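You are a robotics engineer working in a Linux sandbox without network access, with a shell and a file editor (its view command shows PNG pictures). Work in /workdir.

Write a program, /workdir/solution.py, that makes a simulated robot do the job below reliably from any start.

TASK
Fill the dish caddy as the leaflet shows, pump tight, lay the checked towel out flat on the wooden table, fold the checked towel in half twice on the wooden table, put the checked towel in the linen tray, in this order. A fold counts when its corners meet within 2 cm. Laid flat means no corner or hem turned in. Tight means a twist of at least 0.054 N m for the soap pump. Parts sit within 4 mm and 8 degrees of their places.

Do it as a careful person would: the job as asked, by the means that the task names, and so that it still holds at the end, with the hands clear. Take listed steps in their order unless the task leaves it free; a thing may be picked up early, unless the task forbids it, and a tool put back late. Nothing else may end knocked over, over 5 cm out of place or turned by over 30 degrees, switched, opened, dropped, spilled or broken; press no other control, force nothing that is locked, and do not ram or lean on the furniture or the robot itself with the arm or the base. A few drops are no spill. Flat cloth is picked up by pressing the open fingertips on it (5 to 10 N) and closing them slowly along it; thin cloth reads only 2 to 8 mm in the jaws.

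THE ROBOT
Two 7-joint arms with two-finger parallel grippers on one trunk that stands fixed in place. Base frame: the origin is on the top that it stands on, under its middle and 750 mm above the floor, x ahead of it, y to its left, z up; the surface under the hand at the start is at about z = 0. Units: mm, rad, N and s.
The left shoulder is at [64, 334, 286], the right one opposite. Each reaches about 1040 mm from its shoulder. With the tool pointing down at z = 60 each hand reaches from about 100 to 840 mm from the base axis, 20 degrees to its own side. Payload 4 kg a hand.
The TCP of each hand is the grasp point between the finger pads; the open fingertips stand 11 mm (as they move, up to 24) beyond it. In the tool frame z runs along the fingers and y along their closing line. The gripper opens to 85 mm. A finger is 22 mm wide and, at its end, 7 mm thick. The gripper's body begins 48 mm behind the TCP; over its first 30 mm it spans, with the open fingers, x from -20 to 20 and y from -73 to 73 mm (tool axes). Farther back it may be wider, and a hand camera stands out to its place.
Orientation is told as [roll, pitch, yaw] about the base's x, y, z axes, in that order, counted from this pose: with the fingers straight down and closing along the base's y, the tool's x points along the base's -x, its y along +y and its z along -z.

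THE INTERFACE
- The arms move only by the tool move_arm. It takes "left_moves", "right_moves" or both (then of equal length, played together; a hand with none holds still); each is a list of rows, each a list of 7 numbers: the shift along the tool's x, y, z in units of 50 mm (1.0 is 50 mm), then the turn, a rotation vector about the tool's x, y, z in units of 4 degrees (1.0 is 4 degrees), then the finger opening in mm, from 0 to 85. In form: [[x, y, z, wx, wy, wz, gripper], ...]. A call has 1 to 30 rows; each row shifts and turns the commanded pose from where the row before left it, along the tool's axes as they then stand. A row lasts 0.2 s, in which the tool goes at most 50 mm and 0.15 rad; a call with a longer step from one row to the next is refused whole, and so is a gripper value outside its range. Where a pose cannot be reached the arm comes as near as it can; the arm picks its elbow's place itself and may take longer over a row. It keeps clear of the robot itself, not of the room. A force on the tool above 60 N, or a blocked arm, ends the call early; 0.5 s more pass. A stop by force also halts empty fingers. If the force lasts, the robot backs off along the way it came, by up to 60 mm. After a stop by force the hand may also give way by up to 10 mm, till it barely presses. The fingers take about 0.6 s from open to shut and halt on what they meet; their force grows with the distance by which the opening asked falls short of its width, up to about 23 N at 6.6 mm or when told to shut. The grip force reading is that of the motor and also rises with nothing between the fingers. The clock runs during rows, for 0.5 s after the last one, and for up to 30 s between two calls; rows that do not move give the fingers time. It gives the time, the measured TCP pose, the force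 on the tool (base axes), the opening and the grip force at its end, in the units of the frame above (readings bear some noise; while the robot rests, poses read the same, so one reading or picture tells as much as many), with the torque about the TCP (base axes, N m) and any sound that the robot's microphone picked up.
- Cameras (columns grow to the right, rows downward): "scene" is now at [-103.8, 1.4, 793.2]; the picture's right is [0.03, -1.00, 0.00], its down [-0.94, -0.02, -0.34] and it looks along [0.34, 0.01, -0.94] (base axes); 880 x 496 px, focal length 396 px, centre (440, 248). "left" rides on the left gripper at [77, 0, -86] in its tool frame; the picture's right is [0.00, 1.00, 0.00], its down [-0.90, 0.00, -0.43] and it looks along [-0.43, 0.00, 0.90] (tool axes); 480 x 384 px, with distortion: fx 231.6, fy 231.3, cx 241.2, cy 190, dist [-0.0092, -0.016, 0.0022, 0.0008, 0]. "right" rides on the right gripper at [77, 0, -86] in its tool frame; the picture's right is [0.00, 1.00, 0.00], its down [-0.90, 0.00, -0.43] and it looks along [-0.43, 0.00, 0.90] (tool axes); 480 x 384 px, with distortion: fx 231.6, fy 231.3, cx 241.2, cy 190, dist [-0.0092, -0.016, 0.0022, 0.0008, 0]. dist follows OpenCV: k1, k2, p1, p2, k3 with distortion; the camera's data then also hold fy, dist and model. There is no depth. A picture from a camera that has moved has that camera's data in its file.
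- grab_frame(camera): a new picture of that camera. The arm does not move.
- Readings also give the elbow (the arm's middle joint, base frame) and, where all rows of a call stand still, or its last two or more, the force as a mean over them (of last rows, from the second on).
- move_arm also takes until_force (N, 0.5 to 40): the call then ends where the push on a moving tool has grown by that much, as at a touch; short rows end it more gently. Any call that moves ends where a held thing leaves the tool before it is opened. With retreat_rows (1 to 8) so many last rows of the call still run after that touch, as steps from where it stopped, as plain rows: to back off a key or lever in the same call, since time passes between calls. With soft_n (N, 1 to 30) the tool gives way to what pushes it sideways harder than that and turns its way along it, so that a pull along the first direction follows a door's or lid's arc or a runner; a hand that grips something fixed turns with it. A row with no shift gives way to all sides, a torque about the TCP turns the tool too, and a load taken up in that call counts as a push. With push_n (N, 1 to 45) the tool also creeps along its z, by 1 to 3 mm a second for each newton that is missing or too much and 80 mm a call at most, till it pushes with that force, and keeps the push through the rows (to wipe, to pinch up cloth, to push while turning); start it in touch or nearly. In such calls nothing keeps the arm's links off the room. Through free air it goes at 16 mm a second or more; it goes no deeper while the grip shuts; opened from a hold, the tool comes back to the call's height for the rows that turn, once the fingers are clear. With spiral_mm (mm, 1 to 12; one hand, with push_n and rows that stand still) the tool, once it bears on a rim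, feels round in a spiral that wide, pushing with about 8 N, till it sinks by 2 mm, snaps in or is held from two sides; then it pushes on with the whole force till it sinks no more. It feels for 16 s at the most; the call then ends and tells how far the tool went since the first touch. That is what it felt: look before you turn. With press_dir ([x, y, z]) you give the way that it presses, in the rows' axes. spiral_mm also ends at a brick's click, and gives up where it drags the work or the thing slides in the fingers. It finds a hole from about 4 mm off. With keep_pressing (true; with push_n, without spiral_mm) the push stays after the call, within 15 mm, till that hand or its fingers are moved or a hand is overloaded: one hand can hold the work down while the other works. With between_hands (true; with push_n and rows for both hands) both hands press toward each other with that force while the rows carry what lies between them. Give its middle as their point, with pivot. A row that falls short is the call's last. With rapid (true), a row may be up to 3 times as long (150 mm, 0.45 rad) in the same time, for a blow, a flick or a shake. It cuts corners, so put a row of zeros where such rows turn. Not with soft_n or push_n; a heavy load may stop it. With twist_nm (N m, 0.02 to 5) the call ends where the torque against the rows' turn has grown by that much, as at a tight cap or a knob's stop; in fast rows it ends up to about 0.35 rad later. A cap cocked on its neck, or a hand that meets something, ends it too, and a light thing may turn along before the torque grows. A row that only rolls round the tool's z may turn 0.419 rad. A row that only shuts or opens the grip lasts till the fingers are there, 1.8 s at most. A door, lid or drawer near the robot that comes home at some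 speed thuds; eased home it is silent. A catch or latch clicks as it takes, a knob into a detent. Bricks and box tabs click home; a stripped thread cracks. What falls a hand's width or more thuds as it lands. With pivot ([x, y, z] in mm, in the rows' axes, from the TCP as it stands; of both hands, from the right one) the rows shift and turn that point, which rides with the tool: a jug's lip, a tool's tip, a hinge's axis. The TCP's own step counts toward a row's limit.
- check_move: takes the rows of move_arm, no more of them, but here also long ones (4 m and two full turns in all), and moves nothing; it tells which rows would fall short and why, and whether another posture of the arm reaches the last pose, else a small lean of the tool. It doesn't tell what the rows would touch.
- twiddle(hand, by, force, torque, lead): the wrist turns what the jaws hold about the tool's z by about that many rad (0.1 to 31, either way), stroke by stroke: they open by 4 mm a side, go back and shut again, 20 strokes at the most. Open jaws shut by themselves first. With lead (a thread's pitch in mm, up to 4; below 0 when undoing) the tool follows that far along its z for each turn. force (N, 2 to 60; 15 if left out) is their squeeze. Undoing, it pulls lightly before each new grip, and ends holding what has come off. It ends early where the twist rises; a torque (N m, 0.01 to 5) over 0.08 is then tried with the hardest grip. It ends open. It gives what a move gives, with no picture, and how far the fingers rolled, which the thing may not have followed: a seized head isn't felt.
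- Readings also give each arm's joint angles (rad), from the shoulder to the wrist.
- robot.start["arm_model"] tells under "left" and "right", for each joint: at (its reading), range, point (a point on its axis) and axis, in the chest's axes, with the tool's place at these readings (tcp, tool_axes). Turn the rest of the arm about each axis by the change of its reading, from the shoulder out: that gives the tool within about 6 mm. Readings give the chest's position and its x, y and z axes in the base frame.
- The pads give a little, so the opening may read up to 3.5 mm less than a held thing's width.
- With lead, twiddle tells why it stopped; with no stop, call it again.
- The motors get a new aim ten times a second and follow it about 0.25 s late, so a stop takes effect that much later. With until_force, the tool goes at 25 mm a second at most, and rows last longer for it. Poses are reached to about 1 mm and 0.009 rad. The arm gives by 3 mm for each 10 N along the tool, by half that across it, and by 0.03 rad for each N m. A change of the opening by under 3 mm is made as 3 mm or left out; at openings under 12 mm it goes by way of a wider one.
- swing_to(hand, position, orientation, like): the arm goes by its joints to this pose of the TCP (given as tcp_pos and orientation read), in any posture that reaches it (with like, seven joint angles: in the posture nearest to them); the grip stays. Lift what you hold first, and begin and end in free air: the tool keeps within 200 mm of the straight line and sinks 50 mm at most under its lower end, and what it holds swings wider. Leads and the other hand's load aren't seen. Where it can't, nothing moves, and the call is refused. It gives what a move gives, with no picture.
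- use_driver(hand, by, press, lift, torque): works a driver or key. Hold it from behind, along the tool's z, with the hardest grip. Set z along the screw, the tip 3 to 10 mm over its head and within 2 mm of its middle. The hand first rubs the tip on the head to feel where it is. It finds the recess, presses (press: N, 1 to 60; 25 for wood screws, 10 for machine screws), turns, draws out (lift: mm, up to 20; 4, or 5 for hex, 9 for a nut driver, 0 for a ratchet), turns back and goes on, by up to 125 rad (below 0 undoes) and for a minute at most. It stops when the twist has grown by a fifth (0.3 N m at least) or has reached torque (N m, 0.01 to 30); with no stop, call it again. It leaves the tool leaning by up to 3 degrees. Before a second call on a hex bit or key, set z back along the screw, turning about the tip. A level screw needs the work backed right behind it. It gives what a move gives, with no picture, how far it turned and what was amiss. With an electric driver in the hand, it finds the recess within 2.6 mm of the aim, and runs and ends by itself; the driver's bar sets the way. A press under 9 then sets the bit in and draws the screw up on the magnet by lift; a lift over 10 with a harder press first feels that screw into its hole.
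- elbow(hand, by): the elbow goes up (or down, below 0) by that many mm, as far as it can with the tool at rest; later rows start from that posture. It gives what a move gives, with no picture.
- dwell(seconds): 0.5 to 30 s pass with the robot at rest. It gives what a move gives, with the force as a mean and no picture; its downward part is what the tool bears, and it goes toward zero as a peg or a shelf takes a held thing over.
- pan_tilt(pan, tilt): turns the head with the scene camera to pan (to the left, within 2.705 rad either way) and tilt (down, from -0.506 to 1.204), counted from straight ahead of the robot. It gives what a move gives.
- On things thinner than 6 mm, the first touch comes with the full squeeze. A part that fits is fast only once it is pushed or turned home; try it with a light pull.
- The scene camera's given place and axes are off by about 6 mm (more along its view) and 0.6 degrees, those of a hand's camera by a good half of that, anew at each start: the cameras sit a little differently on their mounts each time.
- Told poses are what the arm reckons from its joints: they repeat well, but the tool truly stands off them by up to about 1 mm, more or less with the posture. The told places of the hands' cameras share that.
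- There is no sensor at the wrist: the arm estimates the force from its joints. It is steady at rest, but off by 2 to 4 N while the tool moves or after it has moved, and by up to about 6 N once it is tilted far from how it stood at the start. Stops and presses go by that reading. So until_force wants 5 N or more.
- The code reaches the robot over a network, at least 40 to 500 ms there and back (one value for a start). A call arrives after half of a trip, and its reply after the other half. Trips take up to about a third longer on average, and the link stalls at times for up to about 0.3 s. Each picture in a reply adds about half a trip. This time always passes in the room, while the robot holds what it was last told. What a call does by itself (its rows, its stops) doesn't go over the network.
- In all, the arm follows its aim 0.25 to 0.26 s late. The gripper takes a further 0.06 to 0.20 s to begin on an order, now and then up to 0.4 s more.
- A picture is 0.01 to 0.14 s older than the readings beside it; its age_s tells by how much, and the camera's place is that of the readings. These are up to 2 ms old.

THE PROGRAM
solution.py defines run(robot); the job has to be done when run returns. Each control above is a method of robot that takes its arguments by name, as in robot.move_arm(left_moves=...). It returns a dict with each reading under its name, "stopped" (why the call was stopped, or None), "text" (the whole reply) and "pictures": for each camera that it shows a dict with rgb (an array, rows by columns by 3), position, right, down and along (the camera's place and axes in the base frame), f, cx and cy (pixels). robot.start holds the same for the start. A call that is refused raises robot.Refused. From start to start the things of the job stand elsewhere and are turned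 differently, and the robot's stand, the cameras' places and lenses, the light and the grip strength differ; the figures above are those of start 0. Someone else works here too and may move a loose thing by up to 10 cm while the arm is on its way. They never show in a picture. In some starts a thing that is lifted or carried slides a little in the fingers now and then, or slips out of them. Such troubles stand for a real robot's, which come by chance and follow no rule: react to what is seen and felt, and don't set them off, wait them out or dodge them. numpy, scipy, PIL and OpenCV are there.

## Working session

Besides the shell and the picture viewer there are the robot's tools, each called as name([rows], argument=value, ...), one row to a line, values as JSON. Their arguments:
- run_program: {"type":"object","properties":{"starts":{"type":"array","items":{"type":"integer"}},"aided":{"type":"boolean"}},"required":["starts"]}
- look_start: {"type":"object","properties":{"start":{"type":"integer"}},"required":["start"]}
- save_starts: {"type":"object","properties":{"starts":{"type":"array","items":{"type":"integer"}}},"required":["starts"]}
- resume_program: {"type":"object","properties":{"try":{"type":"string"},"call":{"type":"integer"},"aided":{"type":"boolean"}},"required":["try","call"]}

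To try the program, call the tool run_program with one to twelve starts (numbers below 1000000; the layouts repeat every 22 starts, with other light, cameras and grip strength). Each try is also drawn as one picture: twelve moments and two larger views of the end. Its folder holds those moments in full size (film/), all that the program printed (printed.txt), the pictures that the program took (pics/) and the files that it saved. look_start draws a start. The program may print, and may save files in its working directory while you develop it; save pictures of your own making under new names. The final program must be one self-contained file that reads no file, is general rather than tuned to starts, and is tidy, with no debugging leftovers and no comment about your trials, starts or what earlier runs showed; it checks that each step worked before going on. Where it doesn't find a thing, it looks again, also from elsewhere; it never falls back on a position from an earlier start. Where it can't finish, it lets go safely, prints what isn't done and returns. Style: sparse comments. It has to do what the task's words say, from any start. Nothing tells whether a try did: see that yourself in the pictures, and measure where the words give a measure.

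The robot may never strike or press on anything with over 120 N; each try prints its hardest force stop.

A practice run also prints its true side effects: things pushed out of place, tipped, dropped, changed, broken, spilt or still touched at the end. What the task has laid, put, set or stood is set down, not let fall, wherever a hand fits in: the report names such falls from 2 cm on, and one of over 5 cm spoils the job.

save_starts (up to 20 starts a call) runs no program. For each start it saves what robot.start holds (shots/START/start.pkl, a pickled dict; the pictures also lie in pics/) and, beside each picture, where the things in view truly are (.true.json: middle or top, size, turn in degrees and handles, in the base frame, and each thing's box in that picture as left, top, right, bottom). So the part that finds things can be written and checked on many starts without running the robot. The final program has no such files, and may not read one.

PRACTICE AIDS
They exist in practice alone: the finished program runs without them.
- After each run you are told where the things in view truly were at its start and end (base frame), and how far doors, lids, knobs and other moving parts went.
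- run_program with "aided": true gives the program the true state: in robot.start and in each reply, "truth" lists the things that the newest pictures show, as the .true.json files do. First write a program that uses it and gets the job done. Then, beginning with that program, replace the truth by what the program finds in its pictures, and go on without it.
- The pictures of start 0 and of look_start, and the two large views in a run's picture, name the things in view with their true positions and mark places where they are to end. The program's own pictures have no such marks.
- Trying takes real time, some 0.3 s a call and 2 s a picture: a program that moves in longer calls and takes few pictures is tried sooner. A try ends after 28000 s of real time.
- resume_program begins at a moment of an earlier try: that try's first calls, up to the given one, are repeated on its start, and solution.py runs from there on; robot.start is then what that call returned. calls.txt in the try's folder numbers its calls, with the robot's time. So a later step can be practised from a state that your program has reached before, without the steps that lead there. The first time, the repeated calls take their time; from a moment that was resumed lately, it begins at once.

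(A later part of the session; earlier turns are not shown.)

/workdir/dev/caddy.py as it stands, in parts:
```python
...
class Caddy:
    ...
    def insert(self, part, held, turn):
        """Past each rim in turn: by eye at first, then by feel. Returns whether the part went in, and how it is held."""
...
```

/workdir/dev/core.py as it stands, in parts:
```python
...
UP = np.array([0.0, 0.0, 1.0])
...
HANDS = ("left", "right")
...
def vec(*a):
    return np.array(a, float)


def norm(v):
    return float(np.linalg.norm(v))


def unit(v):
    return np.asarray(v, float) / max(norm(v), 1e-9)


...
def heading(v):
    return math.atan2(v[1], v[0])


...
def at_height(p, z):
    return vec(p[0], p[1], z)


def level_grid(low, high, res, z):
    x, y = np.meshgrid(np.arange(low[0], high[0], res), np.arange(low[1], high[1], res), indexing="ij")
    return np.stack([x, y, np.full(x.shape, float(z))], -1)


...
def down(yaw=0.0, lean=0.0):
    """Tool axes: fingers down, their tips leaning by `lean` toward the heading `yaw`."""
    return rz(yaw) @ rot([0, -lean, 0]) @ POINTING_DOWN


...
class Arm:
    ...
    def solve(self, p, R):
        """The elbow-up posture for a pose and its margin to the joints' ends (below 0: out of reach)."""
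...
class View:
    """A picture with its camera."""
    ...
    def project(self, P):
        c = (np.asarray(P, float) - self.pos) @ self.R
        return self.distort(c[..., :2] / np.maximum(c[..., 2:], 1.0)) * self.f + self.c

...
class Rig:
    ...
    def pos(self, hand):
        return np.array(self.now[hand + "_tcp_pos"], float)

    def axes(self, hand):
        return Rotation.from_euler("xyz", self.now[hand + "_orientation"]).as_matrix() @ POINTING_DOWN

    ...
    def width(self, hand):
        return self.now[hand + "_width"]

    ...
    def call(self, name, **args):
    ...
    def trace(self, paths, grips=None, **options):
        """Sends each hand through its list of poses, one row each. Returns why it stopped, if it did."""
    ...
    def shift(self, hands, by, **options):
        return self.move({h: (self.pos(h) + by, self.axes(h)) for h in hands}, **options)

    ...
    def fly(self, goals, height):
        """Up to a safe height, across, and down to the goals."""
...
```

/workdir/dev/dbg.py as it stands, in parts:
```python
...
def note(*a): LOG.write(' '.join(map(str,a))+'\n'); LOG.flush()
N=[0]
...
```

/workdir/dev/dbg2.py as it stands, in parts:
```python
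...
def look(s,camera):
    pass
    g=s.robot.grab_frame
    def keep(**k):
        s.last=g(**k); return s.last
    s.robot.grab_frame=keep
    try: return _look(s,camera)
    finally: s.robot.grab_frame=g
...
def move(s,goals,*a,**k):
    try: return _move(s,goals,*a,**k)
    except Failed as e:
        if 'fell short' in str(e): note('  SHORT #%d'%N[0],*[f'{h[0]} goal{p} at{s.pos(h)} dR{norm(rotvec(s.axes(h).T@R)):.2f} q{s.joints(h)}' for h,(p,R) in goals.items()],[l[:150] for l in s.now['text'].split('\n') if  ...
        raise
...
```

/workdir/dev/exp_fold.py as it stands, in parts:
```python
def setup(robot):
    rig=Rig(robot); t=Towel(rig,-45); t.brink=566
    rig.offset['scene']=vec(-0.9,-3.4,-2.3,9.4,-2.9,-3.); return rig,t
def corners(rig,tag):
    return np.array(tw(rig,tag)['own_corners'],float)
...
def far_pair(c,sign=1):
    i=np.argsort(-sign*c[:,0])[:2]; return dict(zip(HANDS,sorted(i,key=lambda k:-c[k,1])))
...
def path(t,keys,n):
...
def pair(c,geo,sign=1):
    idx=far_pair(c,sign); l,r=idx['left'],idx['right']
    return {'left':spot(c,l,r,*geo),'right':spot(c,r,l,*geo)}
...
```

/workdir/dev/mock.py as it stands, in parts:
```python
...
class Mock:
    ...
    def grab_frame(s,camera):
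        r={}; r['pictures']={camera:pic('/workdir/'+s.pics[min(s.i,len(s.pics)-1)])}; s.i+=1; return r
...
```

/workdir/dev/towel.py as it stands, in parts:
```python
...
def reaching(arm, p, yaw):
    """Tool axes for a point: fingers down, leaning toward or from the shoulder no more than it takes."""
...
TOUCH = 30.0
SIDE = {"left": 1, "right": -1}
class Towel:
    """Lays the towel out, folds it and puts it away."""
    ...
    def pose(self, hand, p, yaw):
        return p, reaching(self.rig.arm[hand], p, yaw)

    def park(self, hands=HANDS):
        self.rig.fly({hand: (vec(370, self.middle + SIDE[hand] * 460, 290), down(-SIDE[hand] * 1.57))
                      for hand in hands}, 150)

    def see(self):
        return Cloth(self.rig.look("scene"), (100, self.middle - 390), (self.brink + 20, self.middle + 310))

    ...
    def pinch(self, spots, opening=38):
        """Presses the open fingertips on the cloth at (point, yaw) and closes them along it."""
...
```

```bash
cd /workdir; cat dev/exp_fold.py dev/run_e.py dev/run_flat.py dev/dbg.py dev/dbg2.py dev/mk.sh dev/sm.py
```

```text
def setup(robot):
    rig=Rig(robot); t=Towel(rig,-45); t.brink=566
    rig.offset['scene']=vec(-0.9,-3.4,-2.3,9.4,-2.9,-3.); return rig,t
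def corners(rig,tag):
    return np.array(tw(rig,tag)['own_corners'],float)
def bis(c,i,d):
    a,b=unit(at_height(c[(i+1)%4]-c[i],0)),unit(at_height(c[i-1]-c[i],0)); w=unit(a+b)
    return at_height(c[i]+d*w,0),heading(w)
def far_pair(c,sign=1):
    i=np.argsort(-sign*c[:,0])[:2]; return dict(zip(HANDS,sorted(i,key=lambda k:-c[k,1])))
def go(t,spots,x,z,half,turn=0,**k):
    t.rig.move({h:t.pose(h,vec(x,t.middle+SIDE[h]*half,z),spots[h][1]+turn*SIDE[h]) for h in HANDS},**k)
def path(t,keys,n):
    # keys: list of {hand:(p,yaw)}; n rows per leg
    P={h:[] for h in keys[0]}
    for h in P:
        a=t.rig.pose(h)
        for key,m in zip(keys,n):
            b=t.pose(h,*key[h]); P[h]+=blend(a,b,np.arange(1,m+1)/m)[0]; a=b
    s=t.rig.trace(P)
    if s: note('STOP',s)
def spot(c,i,j,along,across,ang):
    # ang: tool x relative to the shared hem (toward j), positive toward the other hem
    k=(2*i-j)%4; u,v=unit(at_height(c[j]-c[i],0)),unit(at_height(c[k]-c[i],0))
    return at_height(c[i]+along*u+across*v,0),heading(u*math.cos(math.radians(ang))+v*math.sin(math.radians(ang)))
def pair(c,geo,sign=1):
    idx=far_pair(c,sign); l,r=idx['left'],idx['right']
    return {'left':spot(c,l,r,*geo),'right':spot(c,r,l,*geo)}
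def relay(t,geo,w):
    rig=t.rig; c=corners(rig,'tw'); idx=far_pair(c)
    spots=pair(c,geo)
    t.pinch(spots,w)
    half=norm(spots['left'][0]-spots['right'][0])/2-2
    key=lambda x,z:{h:(vec(x,t.middle+SIDE[h]*half,z),spots[h][1]) for h in HANDS}
    path(t,[key(400,260),key(230,390),key(195,365)],[9,8,3]); rig.call('dwell',seconds=.5)
    corners(rig,'tw hang')
    path(t,[key(290,300),key(505,60),key(535,31)],[5,12,4])
    corners(rig,'tw down')
    t.release(HANDS,w+6); t.park(); return corners(rig,'tw laid')
def run(robot):
    rig,t=setup(robot)
    try: relay(t,(20,30,0),38); t.see()
    except Failed as e: note(e)
ROUNDS=6
def run(robot):
    rig=Rig(robot); rig.fly({'left':(vec(380,300,300),down(-1.57))},300)
    caddy=Caddy(rig); caddy.find_station()
    towel=Towel(rig,caddy.station.p[1]+515)
    try:
        rig.call('pan_tilt',pan=0,tilt=1.1)
        towel.tray.true_scene_camera()
        towel.tray.slide(Thing(TRAY,(385,towel.middle+415,0)))
        towel.park(); towel.find_brink()
        towel.flatten()
        print('FLAT')
    except Failed as why: print('FAILED',why)


def spy(cls,name,show):
    f=getattr(cls,name)
    def g(self,*a,**k):
        r=f(self,*a,**k)
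        try: show(self,a,k,r)
        except Exception as e: note('spy',name,repr(e))
        return r
    setattr(cls,name,g)
np.set_printoptions(precision=1,suppress=True,linewidth=200)
def T(t): return 'None' if t is None else f'{t.p} t{math.degrees(t.tilt()):.0f} s{t.score:.2f}'
LOG=open('log.txt','w')
def note(*a): LOG.write(' '.join(map(str,a))+'\n'); LOG.flush()
N=[0]
def _call(s,a,k,r):
    N[0]+=1
    if k.get('until_force')==11 and r: note('  MET',s.pos('right'),s.force('right'),r[:20])
    if a[0]=='twiddle' and (r or s.now['strokes']>1): note('  tw',s.now['fingers rolled'],s.now['strokes'],s.pos('right'),r)
    opts={x:(round(v,2) if isinstance(v,float) else v) for x,v in k.items() if 'moves' not in x and x not in ('press_dir','like','position','orientation')}
    if a[0]!='twiddle' and (r or (opts and 'twist_nm' not in opts and 'push_n' not in opts and 'pan' not in opts)) and not ('until_force' in k and (not r or 'as was asked' in r)) and not (a[0]=='elbow' and k['by']<80):
        hs=[h for h in HANDS if h+'_moves' in k or k.get('hand')==h]
        extra=[l[:160] for l in s.now['text'].split('\n') if (':' not in l[:32] or 'sound' in l) and 'joints allow' not in l]
        note('  #%d t%.0f'%(N[0],s.now['t']),a[0],opts,*[f"{h[0]}{s.pos(h)} F{s.force(h)} w{s.width(h)}/{s.now[h+'_grip_force']}" for h in hs],(r or '').replace('the force on the tool changed by as much as was asked; the commanded pose now lies on the','TOUCH')[:110],*extra)
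spy(Rig,'call',_call)
spy(Rig,'look',lambda s,a,k,r:N.__setitem__(0,N[0]+1))
if 'Caddy' in globals():
    spy(Caddy,'find_station',lambda s,a,k,r:note('station',T(s.station),s.rig.offset['right']))
    spy(Caddy,'search',lambda s,a,k,r:note('found',a[0].name,T(r)))
    spy(Caddy,'take',lambda s,a,k,r:note('took #%d'%N[0],a[0].name,'w',s.rig.width('right'),s.rig.now['right_grip_force'],'held',r.p,rotvec(r.R)*57.3))
    spy(Caddy,'align',lambda s,a,k,r:note('align #%d'%N[0],r.p-a[1].p,rotvec(r.R@a[1].R.T)*57.3,'seat',s.seat(a[0]).p,'el',s.rig.now['right_elbow'][2],'UNSEEN'*(r is a[1])))
    spy(Caddy,'lower',lambda s,a,k,r:note('lower %.1f'%r,s.rig.pos('right')))
    spy(Caddy,'inspect',lambda s,a,k,r:note('inspect #%d'%N[0],a[0].name,r,T(s.things[a[0].name]),s.things[a[0].name].p-s.seat(a[0]).p,'yaw %.0f'%math.degrees(heading(s.things[a[0].name].R[:,0])),'caddy',s.caddy.p,'%.1f'%math.degrees(heading(s.caddy.R[:,0]))))
    spy(Caddy,'holding',lambda s,a,k,r:r or note('EMPTY',s.rig.width('right'),s.rig.grip['right'],s.rig.now['right_grip_force']))

def tw(rig,tag):
    r=rig.robot.grab_frame(camera='scene'); N[0]+=1
    for t in r.get('truth',[]):
        if t['name']=='checked towel':
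            c=np.array(t['own_corners']);note(tag,'#%d t%.0f'%(N[0],rig.now['t']),c.astype(int).tolist(),'open',t['lies_open'],'top',t['top_z'],np.linalg.norm(c-np.roll(c,1,0),axis=1).round().astype(int)); return t
_look=Rig.look
def look(s,camera):
    pass
    g=s.robot.grab_frame
    def keep(**k):
        s.last=g(**k); return s.last
    s.robot.grab_frame=keep
    try: return _look(s,camera)
    finally: s.robot.grab_frame=g
try: Rig.look=look
except Exception: pass
def tru(rig,name):
    return next((t for t in getattr(rig,'last',{}).get('truth',[]) if t['name']==name),None)
def _see(s,a,k,r):
    t=tru(s.rig,'checked towel')
    note('see #%d t%.0f'%(N[0],s.rig.now['t']),'area %.2f'%(r.area/LENGTH/BREADTH),[(c.point[:2].round().astype(int).tolist(),round(c.score,2)) for c in r.corners],
      *(('TRUE',np.array(t['own_corners']).astype(int).tolist(),t['lies_open'],t['top_z']) if t else ()))
spy(Towel,'see',_see)
spy(Towel,'pinch',lambda s,a,k,r:note('pinch #%d'%N[0],*[f"{h[0]}{p[:2]} y{math.degrees(y):.0f} w{s.rig.width(h)}/{s.rig.now[h+'_grip_force']}" for h,(p,y) in a[0].items()]))
spy(Towel,'find_brink',lambda s,a,k,r:note('brink',s.brink))
spy(Tray,'find',lambda s,a,k,r:note('tray #%d'%N[0],r[0].p,'%.1f s%.2f'%(math.degrees(heading(r[0].R[:,1])),r[0].score),*([tru(s.rig,'linen tray')[x] for x in ('centre','yaw')] if tru(s.rig,'linen tray') else ())))
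spy(Tray,'true_scene_camera',lambda s,a,k,r:note('scene',s.rig.offset['scene'],'right',s.rig.offset['right']))
def print(*a): note('>>',*a)

_move=Rig.move
def move(s,goals,*a,**k):
    try: return _move(s,goals,*a,**k)
    except Failed as e:
        if 'fell short' in str(e): note('  SHORT #%d'%N[0],*[f'{h[0]} goal{p} at{s.pos(h)} dR{norm(rotvec(s.axes(h).T@R)):.2f} q{s.joints(h)}' for h,(p,R) in goals.items()],[l[:150] for l in s.now['text'].split('\n') if ':' not in l[:32]])
        raise
Rig.move=move
cd /workdir/dev; cat core.py shapes.py parts.py caddy.py "$@" > ../solution.py; python3 -m pyflakes ../solution.py 2>/dev/null | head; python3 -c "import ast;ast.parse(open('../solution.py').read())"
import cv2,glob,sys,os,numpy as np,re,json
sys.path.insert(0,'/workdir/dev')
# sm.py runs [first call] [cols] [mm/px] [all]: top-down plans of the parked scene looks
exec(open('/workdir/dev/core.py').read()); from util import pic
ims=[];first=int(sys.argv[2]) if len(sys.argv)>2 else 44;cols=int(sys.argv[3]) if len(sys.argv)>3 else 5;res=float(sys.argv[4]) if len(sys.argv)>4 else 2
for d in sorted(sum([glob.glob(f'/workdir/runs/{r}*') for r in sys.argv[1].split(',')],[])):
    A=[l for l in open(d+'/log.txt')]
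    L=[(l,i+1<len(A) and (A[i+1].startswith('>>') or not 'held' in l and '034' not in d)) for i,l in enumerate(A) if l.startswith(('see','tw','tray','brink'))]
    F=[f for f in sorted(glob.glob(d+'/pics/*scene.png')) if '/000_' not in f]
    y0=50 if int(d.split('start')[1])%22 in (11,16) else 0
    for (l,ok),f in zip(L[::-1],F[::-1]) if 0 else zip(L,F[len(F)-len(L):] if len(F)>len(L) else F):
        if not l.startswith(('see','tw')) or not (ok or len(sys.argv)>5): continue
        n=int(re.search(r'#(\d+)',l)[1])
        if n<first: continue
        v=View(pic(f)); uv=v.project(level_grid((170,-370+y0),(600,300+y0),res,0)[::-1,::-1]).astype(np.float32)
        im=cv2.remap(np.ascontiguousarray(v.rgb[:,:,::-1]),uv[...,0],uv[...,1],cv2.INTER_CUBIC); cv2.putText(im,d.split('start')[1]+' #%d'%n,(4,14),0,.45,(0,255,255),1); ims.append(im)
while len(ims)%cols: ims.append(ims[0]*0)
cv2.imwrite('/workdir/out/a.png',np.vstack([np.hstack(ims[i:i+cols]) for i in range(0,len(ims),cols)]))
```

```bash
cd /workdir; ls runs/036_start0 runs/036_start0/pics runs/036_start0/film; cat runs/036_start0/log.txt; cat runs/034_start0/log.txt | tail -40; cat dev/mont.py
```

```text
runs/036_start0:
calls.txt
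film
film.png
log.txt
pics
printed.txt
solution.py

runs/036_start0/film:
00_240s.png
01_240s.png
02_240s.png
03_240s.png
04_254s.png
05_260s.png
06_260s.png
07_265s.png
08_272s.png
09_273s.png
10_273s.png
11_273s.png

runs/036_start0/pics:
161_scene.json
161_scene.png
162_scene.json
162_scene.png
173_scene.json
173_scene.png
175_scene.json
175_scene.png
180_scene.json
180_scene.png
181_scene.json
181_scene.png
tw #1 t240 [[272, 202, 4], [537, 188, 2], [525, -307, 4], [258, -288, 9]] open 0.89 top 18.0 [490 265 495 268]
pinch #8 l[506.6 169.6] y-91 w2.4/23.1 r[ 495.6 -284.9] y89 w2.4/22.5
  #10 t260 dwell {'seconds': 0.5} 
tw hang #11 t260 [[170, 203, 60], [203, 199, 328], [209, -289, 328], [179, -284, 54]] open 0.1 top 356.0 [487 270 488 276]
tw down #13 t265 [[272, 201, 9], [549, 195, 1], [551, -291, 1], [276, -287, 1]] open 0.82 top 29.0 [488 277 486 275]
tw laid #18 t272 [[272, 201, 9], [566, 171, 1], [570, -286, 3], [276, -287, 1]] open 0.85 top 34.0 [488 296 457 294]
see #19 t272 area 1.00 [([278, -284], 0.94), ([566, 197], 0.7), ([276, 199], 0.9)] TRUE [[272, 201, 9], [566, 171, 1], [570, -286, 3], [276, -287, 1]] 0.85 34.0
station [ 261.  -559.6   -0. ] t0 s0.55 [-1.2  1.8  0.3  0.6 -1.3  2.9]
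tray #24 [371.9  97.2  -0. ] 88.3 s0.50 [382.0, 102.0, 14.0] 89.0
scene [-0.7 -3.4 -2.3  9.2 -2.7 -3.5] right [-1.2  1.8  0.3  0.6 -1.3  2.9]
tray #32 [383.3 102.1  -0. ] 88.9 s0.75 [382.0, 102.0, 14.0] 89.0
tray #43 [388.5 371.    0. ] 89.4 s0.47
brink 566.0
see #47 t89 area 0.22 [] TRUE [[432, -297, 1], [440, -201, 21], [220, -204, 1], [291, -288, 1]] 0.2 67.0
>> draw out
pinch #53 r[ 478.3 -319.8] y138 w2.4/22.9
see #61 t119 area 0.29 [([440, -226], 0.94)] TRUE [[372, 170, 12], [378, -58, 22], [442, -231, 1], [452, -147, 2]] 0.31 38.0
>> ends
pinch #67 l[357.8 189.8] y-72 w11.1/20.0 r[ 437.3 -197.3] y103 w2.4/22.9
stretched 395.1896505951733 504.70000000000005 [ 2.2 -0.2  0.2] [ 3.2 -0.1  2.2] 4.8 2.4
see #74 t147 area 0.42 [([557, 80], 0.92)] TRUE [[329, 186, 29], [555, 80, 6], [319, -324, 21], [497, -48, 1]] 0.45 54.0
see #76 t148 area 0.43 [([554, 81], 0.91)] TRUE [[325, 185, 27], [553, 80, 6], [315, -325, 21], [494, -49, 1]] 0.45 52.0
see #82 t157 area 0.55 [([547, 89], 0.92)] TRUE [[350, 190, 7], [547, 88, 7], [318, -289, 14], [492, -40, 1]] 0.5 36.0
>> corner tip
pinch #88 l[510.8  91.1] y-129 w2.4/22.9 r[ 321.4 -239.6] y59 w3.6/22.5
stretched 381.07652674058517 435.1 [ 0.  -2.8 -0.5] [2.7 0.9 0. ] 2.4 3.6
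see #95 t187 area 0.79 [([537, -294], 0.94), ([576, 179], 0.88)] TRUE [[600, 185, -14], [339, 187, 11], [344, -297, 36], [538, -297, 1]] 0.77 39.0
see #97 t188 area 0.85 [([501, -293], 0.95), ([572, 183], 0.93)] TRUE [[569, 186, 1], [304, 187, 8], [310, -295, 33], [502, -296, 1]] 0.78 37.0
see #99 t190 area 0.84 [([462, -296], 0.95), ([537, 179], 0.94)] TRUE [[534, 182, 1], [270, 188, 8], [275, -296, 33], [463, -299, 1]] 0.78 39.0
see #105 t198 area 0.91 [([456, -296], 0.95), ([535, 177], 0.93), ([253, 187], 0.83)] TRUE [[534, 181, 1], [275, 183, 8], [278, -297, 23], [458, -299, 1]] 0.8 24.0
>> hem
pinch #112 l[505.1 158.5] y-90 w2.7/17.4 r[ 432.8 -269.9] y73 w2.4/22.7
stretched 434.5382017780072 458.2 [ 0.  -1.8 -1.1] [1.  2.8 1.5] 2.7 2.4
see #119 t227 area 0.81 [([579, -297], 0.93), ([577, 191], 0.93)] TRUE [[330, 205, 24], [592, 192, -28], [594, -301, -19], [336, -289, 10]] 0.79 36.0
see #121 t230 area 0.93 [([560, -302], 0.92), ([575, 190], 0.92)] TRUE [[296, 204, 24], [574, 191, 2], [564, -305, 4], [298, -290, 8]] 0.86 35.0
see #123 t231 area 0.91 [([521, -304], 0.94), ([537, 188], 0.93)] TRUE [[259, 204, 24], [537, 188, 2], [525, -307, 4], [259, -291, 10]] 0.85 37.0
see #129 t240 area 1.02 [([228, -287], 0.86), ([520, -303], 0.94), ([537, 188], 0.92), ([266, 196], 0.92)] TRUE [[272, 202, 4], [537, 188, 2], [525, -307, 4], [258, -288, 9]] 0.89 18.0
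>> part hem
>> towel: the pinch missed the cloth
see #141 t263 area 1.01 [([230, -279], 0.86), ([523, -297], 0.9), ([545, 191], 0.85)] TRUE [[291, 209, 2], [547, 187, 5], [527, -302, 3], [259, -281, 9]] 0.88 16.0
>> hem
pinch #147 l[514.7 169.6] y-91 w2.4/22.7 r[ 493.4 -275.7] y90 w2.4/23.2
stretched 445.77235434047435 458.9 [-0.3 -2.2  0.5] [1.1 1.6 2.4] 2.4 2.4
see #154 t295 area 0.83 [([574, -286], 0.95), ([576, 202], 0.94)] TRUE [[595, 206, -17], [336, 199, 9], [342, -289, 12], [597, -286, -20]] 0.82 37.0
see #156 t296 area 0.95 [([565, -285], 0.92), ([571, 203], 0.93)] TRUE [[567, 206, 1], [302, 199, 8], [305, -290, 10], [567, -288, 1]] 0.88 37.0
see #158 t298 area 0.95 [([523, -287], 0.92)] TRUE [[530, 203, 1], [265, 200, 8], [266, -291, 10], [526, -290, 1]] 0.86 37.0
>> FAILED the towel could not be laid flat
import cv2,glob,sys,os,numpy as np
# usage: mont.py run pattern first last [cols] [scale]
d=sorted(glob.glob('runs/*'))[-1] if sys.argv[1]=='last' else glob.glob(f'runs/{sys.argv[1]}*')[0]
f=sorted(glob.glob(d+'/'+sys.argv[2]))
a,b=int(sys.argv[3]),int(sys.argv[4]); f=f[a:b] if b else f[a:]
cols=int(sys.argv[5]) if len(sys.argv)>5 else 3; sc=float(sys.argv[6]) if len(sys.argv)>6 else 1
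ims=[]
for x in f:
    im=cv2.imread(x)
    if im.shape[:2]==(496,880): im=im[20:404,280:760]
    elif im.shape[:2]==(384,480) and ('left' in x or 'right' in x): im=im[::-1,::-1]
    im=cv2.resize(np.ascontiguousarray(im),None,fx=sc,fy=sc,interpolation=cv2.INTER_AREA if sc<1 else cv2.INTER_CUBIC)
    cv2.putText(im,os.path.basename(x)[:-4],(4,14),0,.45,(0,255,255),1); ims.append(im)
H=max(i.shape[0] for i in ims);W=max(i.shape[1] for i in ims)
ims=[np.pad(i,((0,H-i.shape[0]),(0,W-i.shape[1]),(0,0))) for i in ims]
while len(ims)%cols: ims.append(ims[0]*0)
cv2.imwrite('out/a.png',np.vstack([np.hstack(ims[i:i+cols]) for i in range(0,len(ims),cols)]))
print(d,len(f))
```

```bash
cd /workdir; python3 dev/mont.py 036 'pics/*scene.png' 0 0 3 1.2
```

```text
runs/036_start0 6
```

View /workdir/out/a.png

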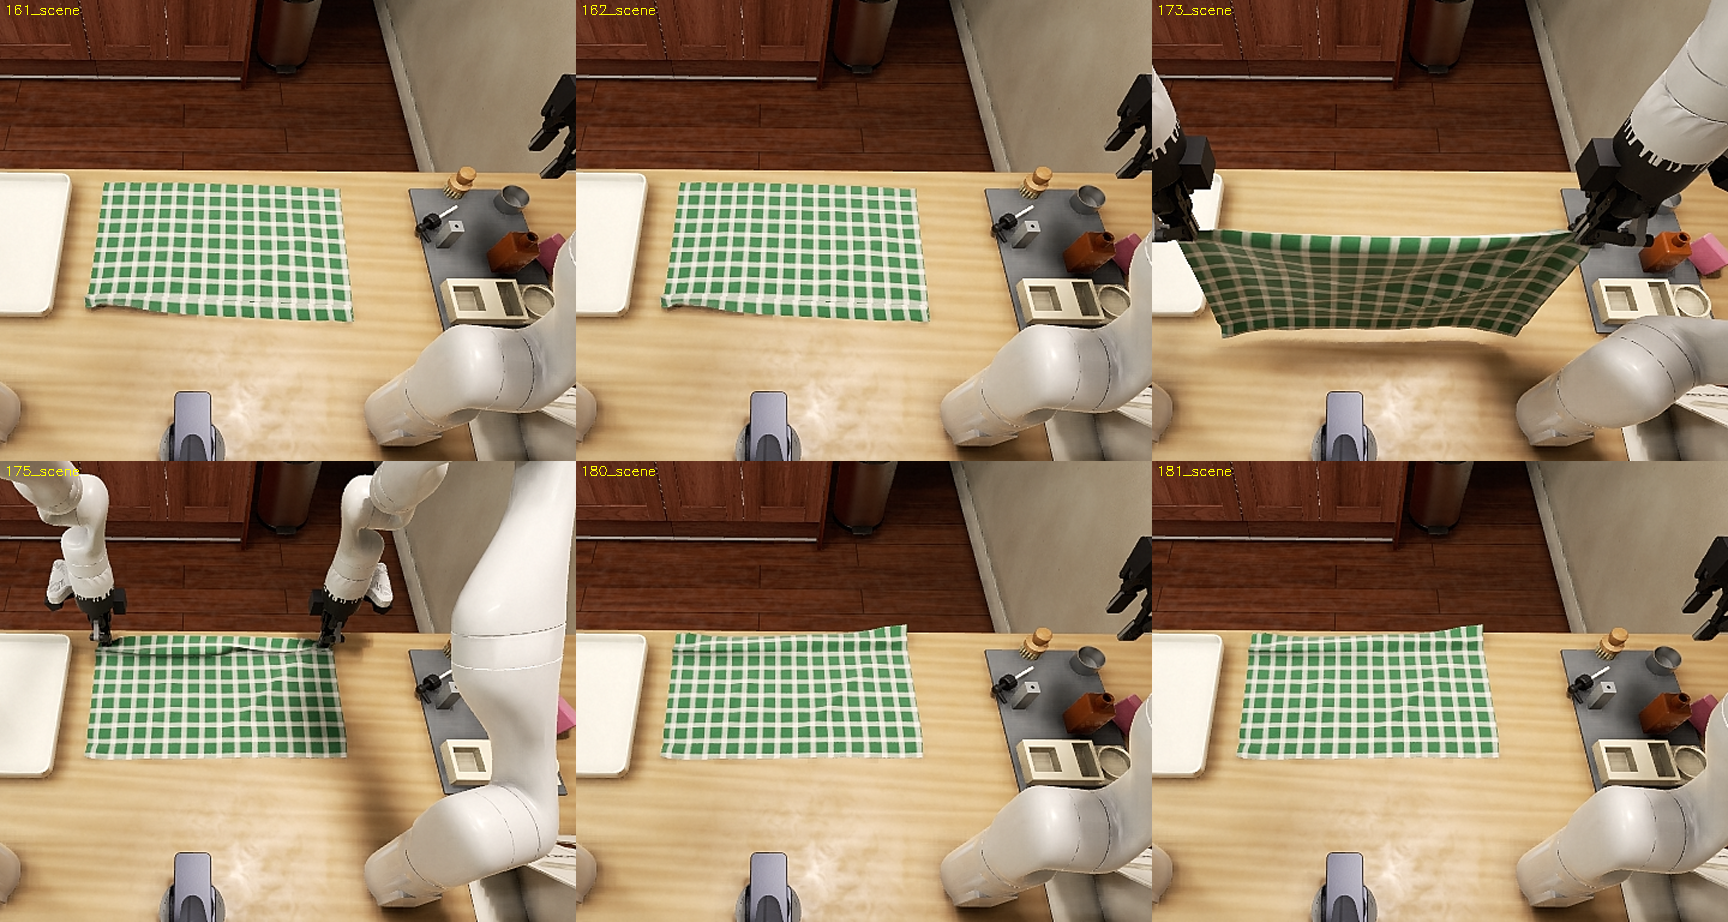

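```bash
cd /workdir; sed -i 's/^LENGTH, BREADTH, CHECK = .*/LENGTH, BREADTH, CHECK = 495.0, 330.0, 33.3/' dev/cloth.py
cat >> dev/exp_fold.py <<'E'
def unpinch(t,outs,w,push=5,extra=0,n=6):
    # press, then open with the inner finger at rest
    rig=t.rig
    rig.trace({h:[rig.pose(h)]*3 for h in outs},[0]*3,push_n=push)
    ws=list(np.linspace(0,w,n+1)[1:])
    P={h:[(rig.pos(h)+o*(x/2+extra*x/w),rig.axes(h)) for x in ws]+[(rig.pos(h)+o*(w/2+extra),rig.axes(h))] for h,o in outs.items()}
    with contextlib.suppress(Slipped): rig.trace(P,ws+[w],push_n=push)
    note('unpinched',*[f'{rig.pos(h)} w{rig.width(h)}' for h in outs])
    rig.grip.update({h:w for h in outs})
    with contextlib.suppress(Slipped): rig.shift(outs,70*UP,step=25)
def relay2(t,geo,w,xend=535):
    rig=t.rig; c=corners(rig,'tw'); idx=far_pair(c)
    spots=pair(c,geo)
    t.pinch(spots,w); corners(rig,'tw pinched'); rig.look('left'); rig.look('right')
    half=norm(spots['left'][0]-spots['right'][0])/2-2
    key=lambda x,z:{h:(vec(x,t.middle+SIDE[h]*half,z),spots[h][1]) for h in HANDS}
    path(t,[key(400,260),key(230,400),key(185,385)],[9,8,3]); rig.call('dwell',seconds=.5)
    corners(rig,'tw hang'); rig.look('left'); rig.look('right')
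    path(t,[key(240,310),key(xend-30,60),key(xend,31)],[5,12,4])
    corners(rig,'tw down'); rig.look('left'); rig.look('right')
    unpinch(t,{h:vec(0,SIDE[h],0) for h in HANDS},w); t.park(); return corners(rig,'tw laid')
E
cat > dev/run_e.py <<'E'
def run(robot):
    rig,t=setup(robot)
    try: relay2(t,(33,14,90),46); t.see()
    except Failed as e: note(e)
E
sh dev/mk.sh cloth.py towel.py dbg.py dbg2.py exp_fold.py run_e.py
```

```text
(no output)
```

resume_program(try="034_start0", call=129, aided=true)

```text
start 0: the program ran to its end; ended at 281 s after 26 calls; force stops 0; side effects: towel tray was pushed out of place; picture: runs/037_start0/film.png
truly, at the start (base frame, mm): drip cup middle [484.0, -642.0, 23.0], turned -109.0 degrees; palm brush middle [516.0, -540.0, 41.0], turned -167.0 degrees; dish sponge middle [353.0, -680.0, 32.0], turned -57.0 degrees; soap flask middle [346.0, -587.0, 57.0], turned 87.0 degrees; soap pump middle [433.0, -488.0, 20.0], turned -148.0 degrees; checked towel middle [363.0, -236.0, 21.0], its own corners [[432.0, -297.0, 1.0], [440.0, -201.0, 21.0], [220.0, -204.0, 1.0], [291.0, -288.0, 1.0]], 20% lying open; wooden table top [165.0, -230.0, 0.0], turned -90.0 degrees; towel tray top [382.0, 102.0, 4.0], turned 89.0 degrees; linen tray middle [382.0, 102.0, 14.0], turned 89.0 degrees; caddy board middle [365.0, -560.0, 35.0], turned 90.0 degrees; dish caddy middle [260.0, -560.0, 22.0], turned 90.0 degrees
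truly, at the end (base frame, mm): drip cup middle [484.0, -642.0, 23.0], turned -109.0 degrees; palm brush middle [516.0, -540.0, 41.0], turned -167.0 degrees; dish sponge middle [353.0, -680.0, 32.0], turned -57.0 degrees; soap flask middle [346.0, -587.0, 57.0], turned 87.0 degrees; soap pump middle [433.0, -488.0, 20.0], turned -148.0 degrees; checked towel middle [388.0, -47.0, 2.0], its own corners [[229.0, 203.0, 8.0], [559.0, 178.0, 1.0], [542.0, -293.0, 5.0], [220.0, -290.0, 1.0]], 97% lying open; wooden table top [165.0, -230.0, 0.0], turned -90.0 degrees; towel tray top [386.0, 370.0, 4.0], turned 90.0 degrees; linen tray middle [386.0, 370.0, 14.0], turned 90.0 degrees; caddy board middle [365.0, -560.0, 35.0], turned 90.0 degrees; dish caddy middle [260.0, -560.0, 22.0], turned 90.0 degrees; caddy leaflet middle [35.0, -664.0, 133.0], turned 89.0 degrees
```

```bash
cd /workdir; cat runs/037_start0/log.txt; python3 dev/mont.py 037 'pics/*.png' 4 0 4 0.85
```

```text
tw #1 t240 [[272, 202, 4], [537, 188, 2], [525, -307, 4], [258, -288, 9]] open 0.89 top 18.0 [490 265 495 268]
pinch #7 l[522.2 155.7] y177 w8.7/3.9 r[ 511.8 -273. ] y176 w2.7/9.0
tw pinched #8 t258 [[275, 200, 4], [534, 164, 2], [526, -274, 2], [262, -289, 10]] open 0.85 top 30.0 [489 261 438 265]
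  #12 t264 dwell {'seconds': 0.5} 
tw hang #13 t264 [[156, 194, 65], [210, 169, 350], [201, -261, 345], [143, -289, 78]] open 0.14 top 375.0 [483 291 430 275]
tw down #17 t270 [[225, 203, 8], [556, 180, 5], [537, -258, 1], [220, -290, 1]] open 0.94 top 21.0 [493 332 438 319]
unpinched [535.9 195.1  23.9] w46.8 [ 533.2 -283.1   29.5] w45.9
tw laid #25 t281 [[229, 203, 8], [559, 178, 1], [542, -293, 5], [220, -290, 1]] open 0.97 top 15.0 [493 331 471 322]
see #26 t281 area 0.97 [([220, -286], 0.94), ([549, -288], 0.82), ([563, 176], 0.8), ([232, 201], 0.91)] TRUE [[229, 203, 8], [559, 178, 1], [542, -293, 5], [220, -290, 1]] 0.97 15.0
runs/037_start0 9
```

View /workdir/out/a.png

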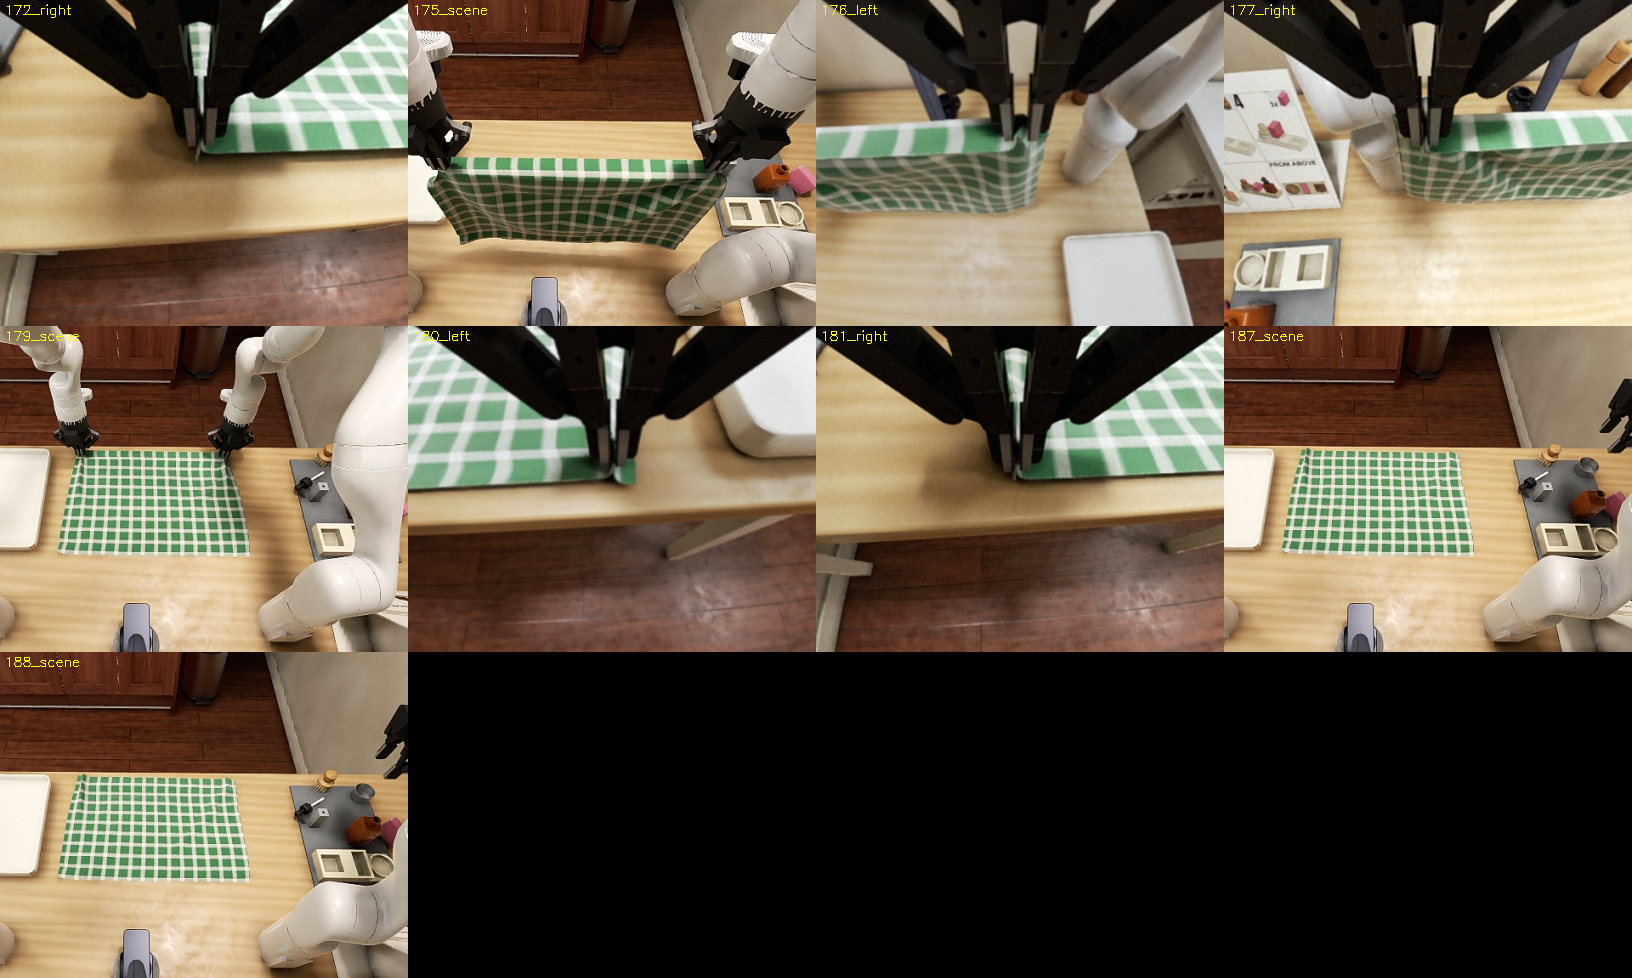

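```bash
cd /workdir; cat > dev/top.py <<'E'
import cv2,glob,sys,os,numpy as np
sys.path.insert(0,'/workdir/dev')
# top.py run 'n1,n2,..' x0 x1 y0 y1 res cols : top-down plans of scene pictures (negative n counts from the end)
exec(open('/workdir/dev/core.py').read()); from util import pic
ims=[]
x0,x1,y0,y1,res=map(float,sys.argv[3:8]); cols=int(sys.argv[8])
for d in sorted(sum([glob.glob(f'/workdir/runs/{r}*') for r in sys.argv[1].split(',')],[])):
    F=sorted(glob.glob(d+'/pics/*scene.png'),key=lambda f:int(os.path.basename(f).split('_')[0]))
    for n in map(int,sys.argv[2].split(',')):
        f=F[n] if n<0 else [x for x in F if int(os.path.basename(x).split('_')[0])==n][0]
        v=View(pic(f)); uv=v.project(level_grid((x0,y0),(x1,y1),res,0)[::-1,::-1]).astype(np.float32)
        im=cv2.remap(np.ascontiguousarray(v.rgb[:,:,::-1]),uv[...,0],uv[...,1],cv2.INTER_CUBIC); cv2.putText(im,os.path.basename(d)+' '+os.path.basename(f)[:-10],(4,14),0,.45,(0,255,255),1); ims.append(im)
while len(ims)%cols: ims.append(ims[0]*0)
cv2.imwrite('/workdir/out/a.png',np.vstack([np.hstack(ims[i:i+cols]) for i in range(0,len(ims),cols)]))
E
python3 dev/top.py 037 -1 190 600 -330 240 0.7 1
```

```text
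(no output)
```

View /workdir/out/a.png

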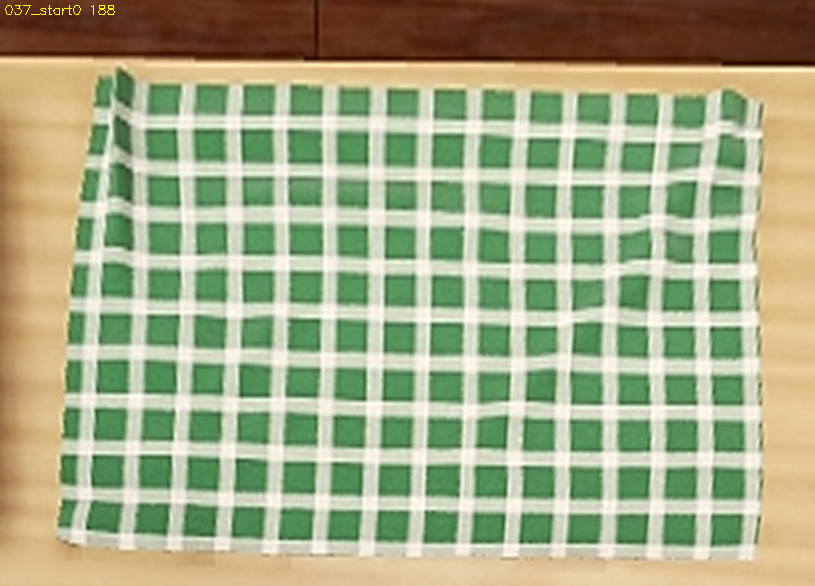

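```bash
cd /workdir; cat >> dev/exp_fold.py <<'E'
def upright(arm,p,yaw):
    for lean in sorted(np.arange(-0.7,0.75,0.05),key=abs):
        q,m=arm.solve(p,down(yaw,lean))
        if m>0.06 and q[3]>0.55: return down(yaw,lean)
    return reaching(arm,p,yaw)
Towel.pose=lambda s,h,p,yaw:(p,upright(s.rig.arm[h],p,yaw))
def frames(c,sign=1):
    idx=far_pair(c,sign); out={}
    for h,o in (('left','right'),('right','left')):
        i,j=idx[h],idx[o]; k=(2*i-j)%4; u=unit(at_height(c[j]-c[i],0)); v=np.cross(UP,u); v*=np.sign(v@(c[k]-c[i]))
        out[h]=(at_height(c[i],0),u,v,i)
    return out
def grab(t,F,inner,outer,across,push=8,ang=0):
    rig=t.rig; w=inner-outer; rig.grip.update({h:w for h in F})
    S={}
    for h,(c,u,v,i) in F.items():
        a=math.radians(ang); d=u*math.cos(a)+v*math.sin(a); e=v*math.cos(a)-u*math.sin(a)
        S[h]=(c+d*(inner+outer)/2+e*across,heading(e),d)
    rig.fly({h:t.pose(h,at_height(p,60),y) for h,(p,y,d) in S.items()},70)
    rig.move({h:t.pose(h,at_height(p,TOUCH-2),y) for h,(p,y,d) in S.items()},step=25)
    rig.trace({h:[rig.pose(h)]*4 for h in S},[w]*4,push_n=push)
    z=[rig.pos(h)[2] for h in S]
    ws=[*np.linspace(w,0,7)[1:],0,0,0]
    rig.trace({h:[(rig.pos(h)+S[h][2]*(w-x)/2,rig.axes(h)) for x in ws] for h in S},ws,push_n=push)
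    note(' grab',inner,outer,across,ang,'z',z,*[f"{rig.width(h)}/{rig.now[h+'_grip_force']}" for h in S])
    return S
def rel(rig,F,c,tag,ref=None):
    note('  ',tag,*[f"{h[0]}{np.array([(c[i]-(p if ref is None else rig.pos(h)))@a for a in (u,v,UP)]).round().astype(int)} w{rig.width(h)}" for h,(p,u,v,i) in F.items()])
def quiet(rig):
    r=rig.robot.grab_frame(camera='scene'); N[0]+=1
    t=[t for t in r['truth'] if t['name']=='checked towel'][0]; rig.tt=t
    return np.array(t['own_corners'],float)
def drop(t,S,w,push,extra=0,z=TOUCH-3):
    rig=t.rig
    rig.move({h:(at_height(rig.pos(h),z),rig.axes(h)) for h in S},step=15)
    k=dict(push_n=push) if push else {}
    if push: rig.trace({h:[rig.pose(h)]*4 for h in S},[0]*4,**k)
    ws=[*np.linspace(0,w,7)[1:],w,w]
    with contextlib.suppress(Slipped): rig.trace({h:[(rig.pos(h)-S[h][2]*(x/2+extra*x/w),rig.axes(h)) for x in ws] for h in S},ws,**k)
    rig.grip.update({h:w for h in S})
    with contextlib.suppress(Slipped): rig.shift(S,50*UP,step=25)
def trial(t,inner,outer,across,w,push,ang=0):
    rig=t.rig; F=frames(quiet(rig))
    S=grab(t,F,inner,outer,across,ang=ang)
    try:
        rig.shift(S,50*UP,step=15); rel(rig,F,quiet(rig),'held',1)
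    except Slipped: note('SLIP')
    drop(t,S,w,push); c=quiet(rig); rel(rig,F,c,f'left w{w} p{push}'); note('   hem %.0f'%norm(c[F['left'][3]]-c[F['right'][3]]),rig.tt['lies_open'],rig.tt['top_z'],'#%d'%N[0])
E
cat > dev/run_e.py <<'E'
def run(robot):
    rig,t=setup(robot)
    try:
        trial(t,28,-6,12,50,8)
        trial(t,35,-6,12,45,0)
        trial(t,35,4,8,45,8)
        trial(t,25,-6,6,35,0)
        trial(t,20,-6,6,35,8)
        t.park(); t.see()
    except Failed as e: note(e)
E
sh dev/mk.sh cloth.py towel.py dbg.py dbg2.py exp_fold.py run_e.py
```

```text
(no output)
```

resume_program(try="037_start0", call=155, aided=true)

```text
start 0: the program ran to its end; ended at 368 s after 65 calls; force stops 0; side effects: towel tray was pushed out of place; picture: runs/038_start0/film.png
truly, at the start (base frame, mm): drip cup middle [484.0, -642.0, 23.0], turned -109.0 degrees; palm brush middle [516.0, -540.0, 41.0], turned -167.0 degrees; dish sponge middle [353.0, -680.0, 32.0], turned -57.0 degrees; soap flask middle [346.0, -587.0, 57.0], turned 87.0 degrees; soap pump middle [433.0, -488.0, 20.0], turned -148.0 degrees; checked towel middle [363.0, -236.0, 21.0], its own corners [[432.0, -297.0, 1.0], [440.0, -201.0, 21.0], [220.0, -204.0, 1.0], [291.0, -288.0, 1.0]], 20% lying open; wooden table top [165.0, -230.0, 0.0], turned -90.0 degrees; towel tray top [382.0, 102.0, 4.0], turned 89.0 degrees; linen tray middle [382.0, 102.0, 14.0], turned 89.0 degrees; caddy board middle [365.0, -560.0, 35.0], turned 90.0 degrees; dish caddy middle [260.0, -560.0, 22.0], turned 90.0 degrees
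truly, at the end (base frame, mm): drip cup middle [484.0, -642.0, 23.0], turned -109.0 degrees; palm brush middle [516.0, -540.0, 41.0], turned -167.0 degrees; dish sponge middle [353.0, -680.0, 32.0], turned -57.0 degrees; soap flask middle [346.0, -587.0, 57.0], turned 87.0 degrees; soap pump middle [433.0, -488.0, 20.0], turned -148.0 degrees; checked towel middle [421.0, -42.0, 2.0], its own corners [[272.0, 214.0, 8.0], [593.0, 184.0, -3.0], [569.0, -254.0, 24.0], [260.0, -279.0, 1.0]], 94% lying open; wooden table top [165.0, -230.0, 0.0], turned -90.0 degrees; towel tray top [386.0, 370.0, 4.0], turned 90.0 degrees; linen tray middle [386.0, 370.0, 14.0], turned 90.0 degrees; caddy board middle [365.0, -560.0, 35.0], turned 90.0 degrees; dish caddy middle [260.0, -560.0, 22.0], turned 90.0 degrees; caddy leaflet middle [35.0, -664.0, 133.0], turned 89.0 degrees
```

```bash
cd /workdir; cat runs/038_start0/log.txt; tail -3 runs/037_start0/calls.txt | cut -c1-150
```

```text
 grab 28 -6 12 0 z [np.float64(24.5), np.float64(24.4)] 5.1/3.0 5.7/3.7
   held l[ -8 -10 -39] w2.4 r[  0 -15 -10] w2.1
   left w50 p8 l[-25   2   5] w50.4 r[10 -9  7] w50.4
   hem 486 1.0 8.0 #13
 grab 35 -6 12 0 z [np.float64(23.9), np.float64(23.7)] 2.1/22.6 6.9/3.0
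   held l[ 0 -3 -7] w2.1 r[ 0 -1 -9] w2.7
   left w45 p0 l[10 -3 21] w44.7 r[12  7 22] w45.3
   hem 464 0.96 25.0 #25
 grab 35 4 8 0 z [np.float64(24.8), np.float64(24.9)] 2.1/22.6 6.0/6.2
   held l[-13 -13 -31] w2.1 r[ -2  -5 -26] w5.7
   left w45 p8 l[ -5 -18   1] w45.3 r[-10  -8  15] w45.6
   hem 480 0.96 16.0 #38
 grab 25 -6 6 0 z [np.float64(24.7), np.float64(25.0)] 0.0/18.8 3.3/4.7
SLIP
   left w35 p0 l[  5 -11   0] w35.7 r[ 13 -11  17] w34.8
   hem 462 0.96 21.0 #48
 grab 20 -6 6 0 z [np.float64(24.9), np.float64(26.0)] 2.4/8.2 2.7/7.8
   held l[  0   2 -21] w2.4 r[  0  -6 -11] w2.7
   left w35 p8 l[ 7 -3 -3] w34.8 r[16 -4 24] w35.1
   hem 439 0.94 28.0 #61
see #64 t367 area 0.93 [([261, -276], 0.93), ([276, 213], 0.91)] TRUE [[272, 214, 8], [593, 184, -3], [569, -254, 24], [260, -279, 1]] 0.94 28.0
153 280.6 s move_arm
154 280.8 s grab_frame
155 281.1 s grab_frame
```

```bash
cd /workdir; ls runs/038_start0/pics/*.png | xargs -n1 basename | tr '\n' ' '; python3 - <<'E'
import cv2,glob,numpy as np
F=sorted(glob.glob('/workdir/runs/038_start0/pics/*scene.png'))[2:]
ims=[]
for f in F:
    im=cv2.imread(f)[130:230,330:620]; im=cv2.resize(im,None,fx=2,fy=2,interpolation=cv2.INTER_CUBIC); cv2.putText(im,f[-13:-10],(4,14),0,.45,(0,255,255),1); ims.append(im)
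ims=ims[:15]
cv2.imwrite('/workdir/out/a.png',np.vstack([np.hstack(ims[i:i+3]) for i in range(0,len(ims)//3*3,3)]))
E
```

```text
190_scene.png 191_scene.png 198_scene.png 203_scene.png 204_scene.png 211_scene.png 215_scene.png 216_scene.png 223_scene.png 228_scene.png 229_scene.png 239_scene.png 240_scene.png 247_scene.png 252_scene.png 255_scene.png 
```

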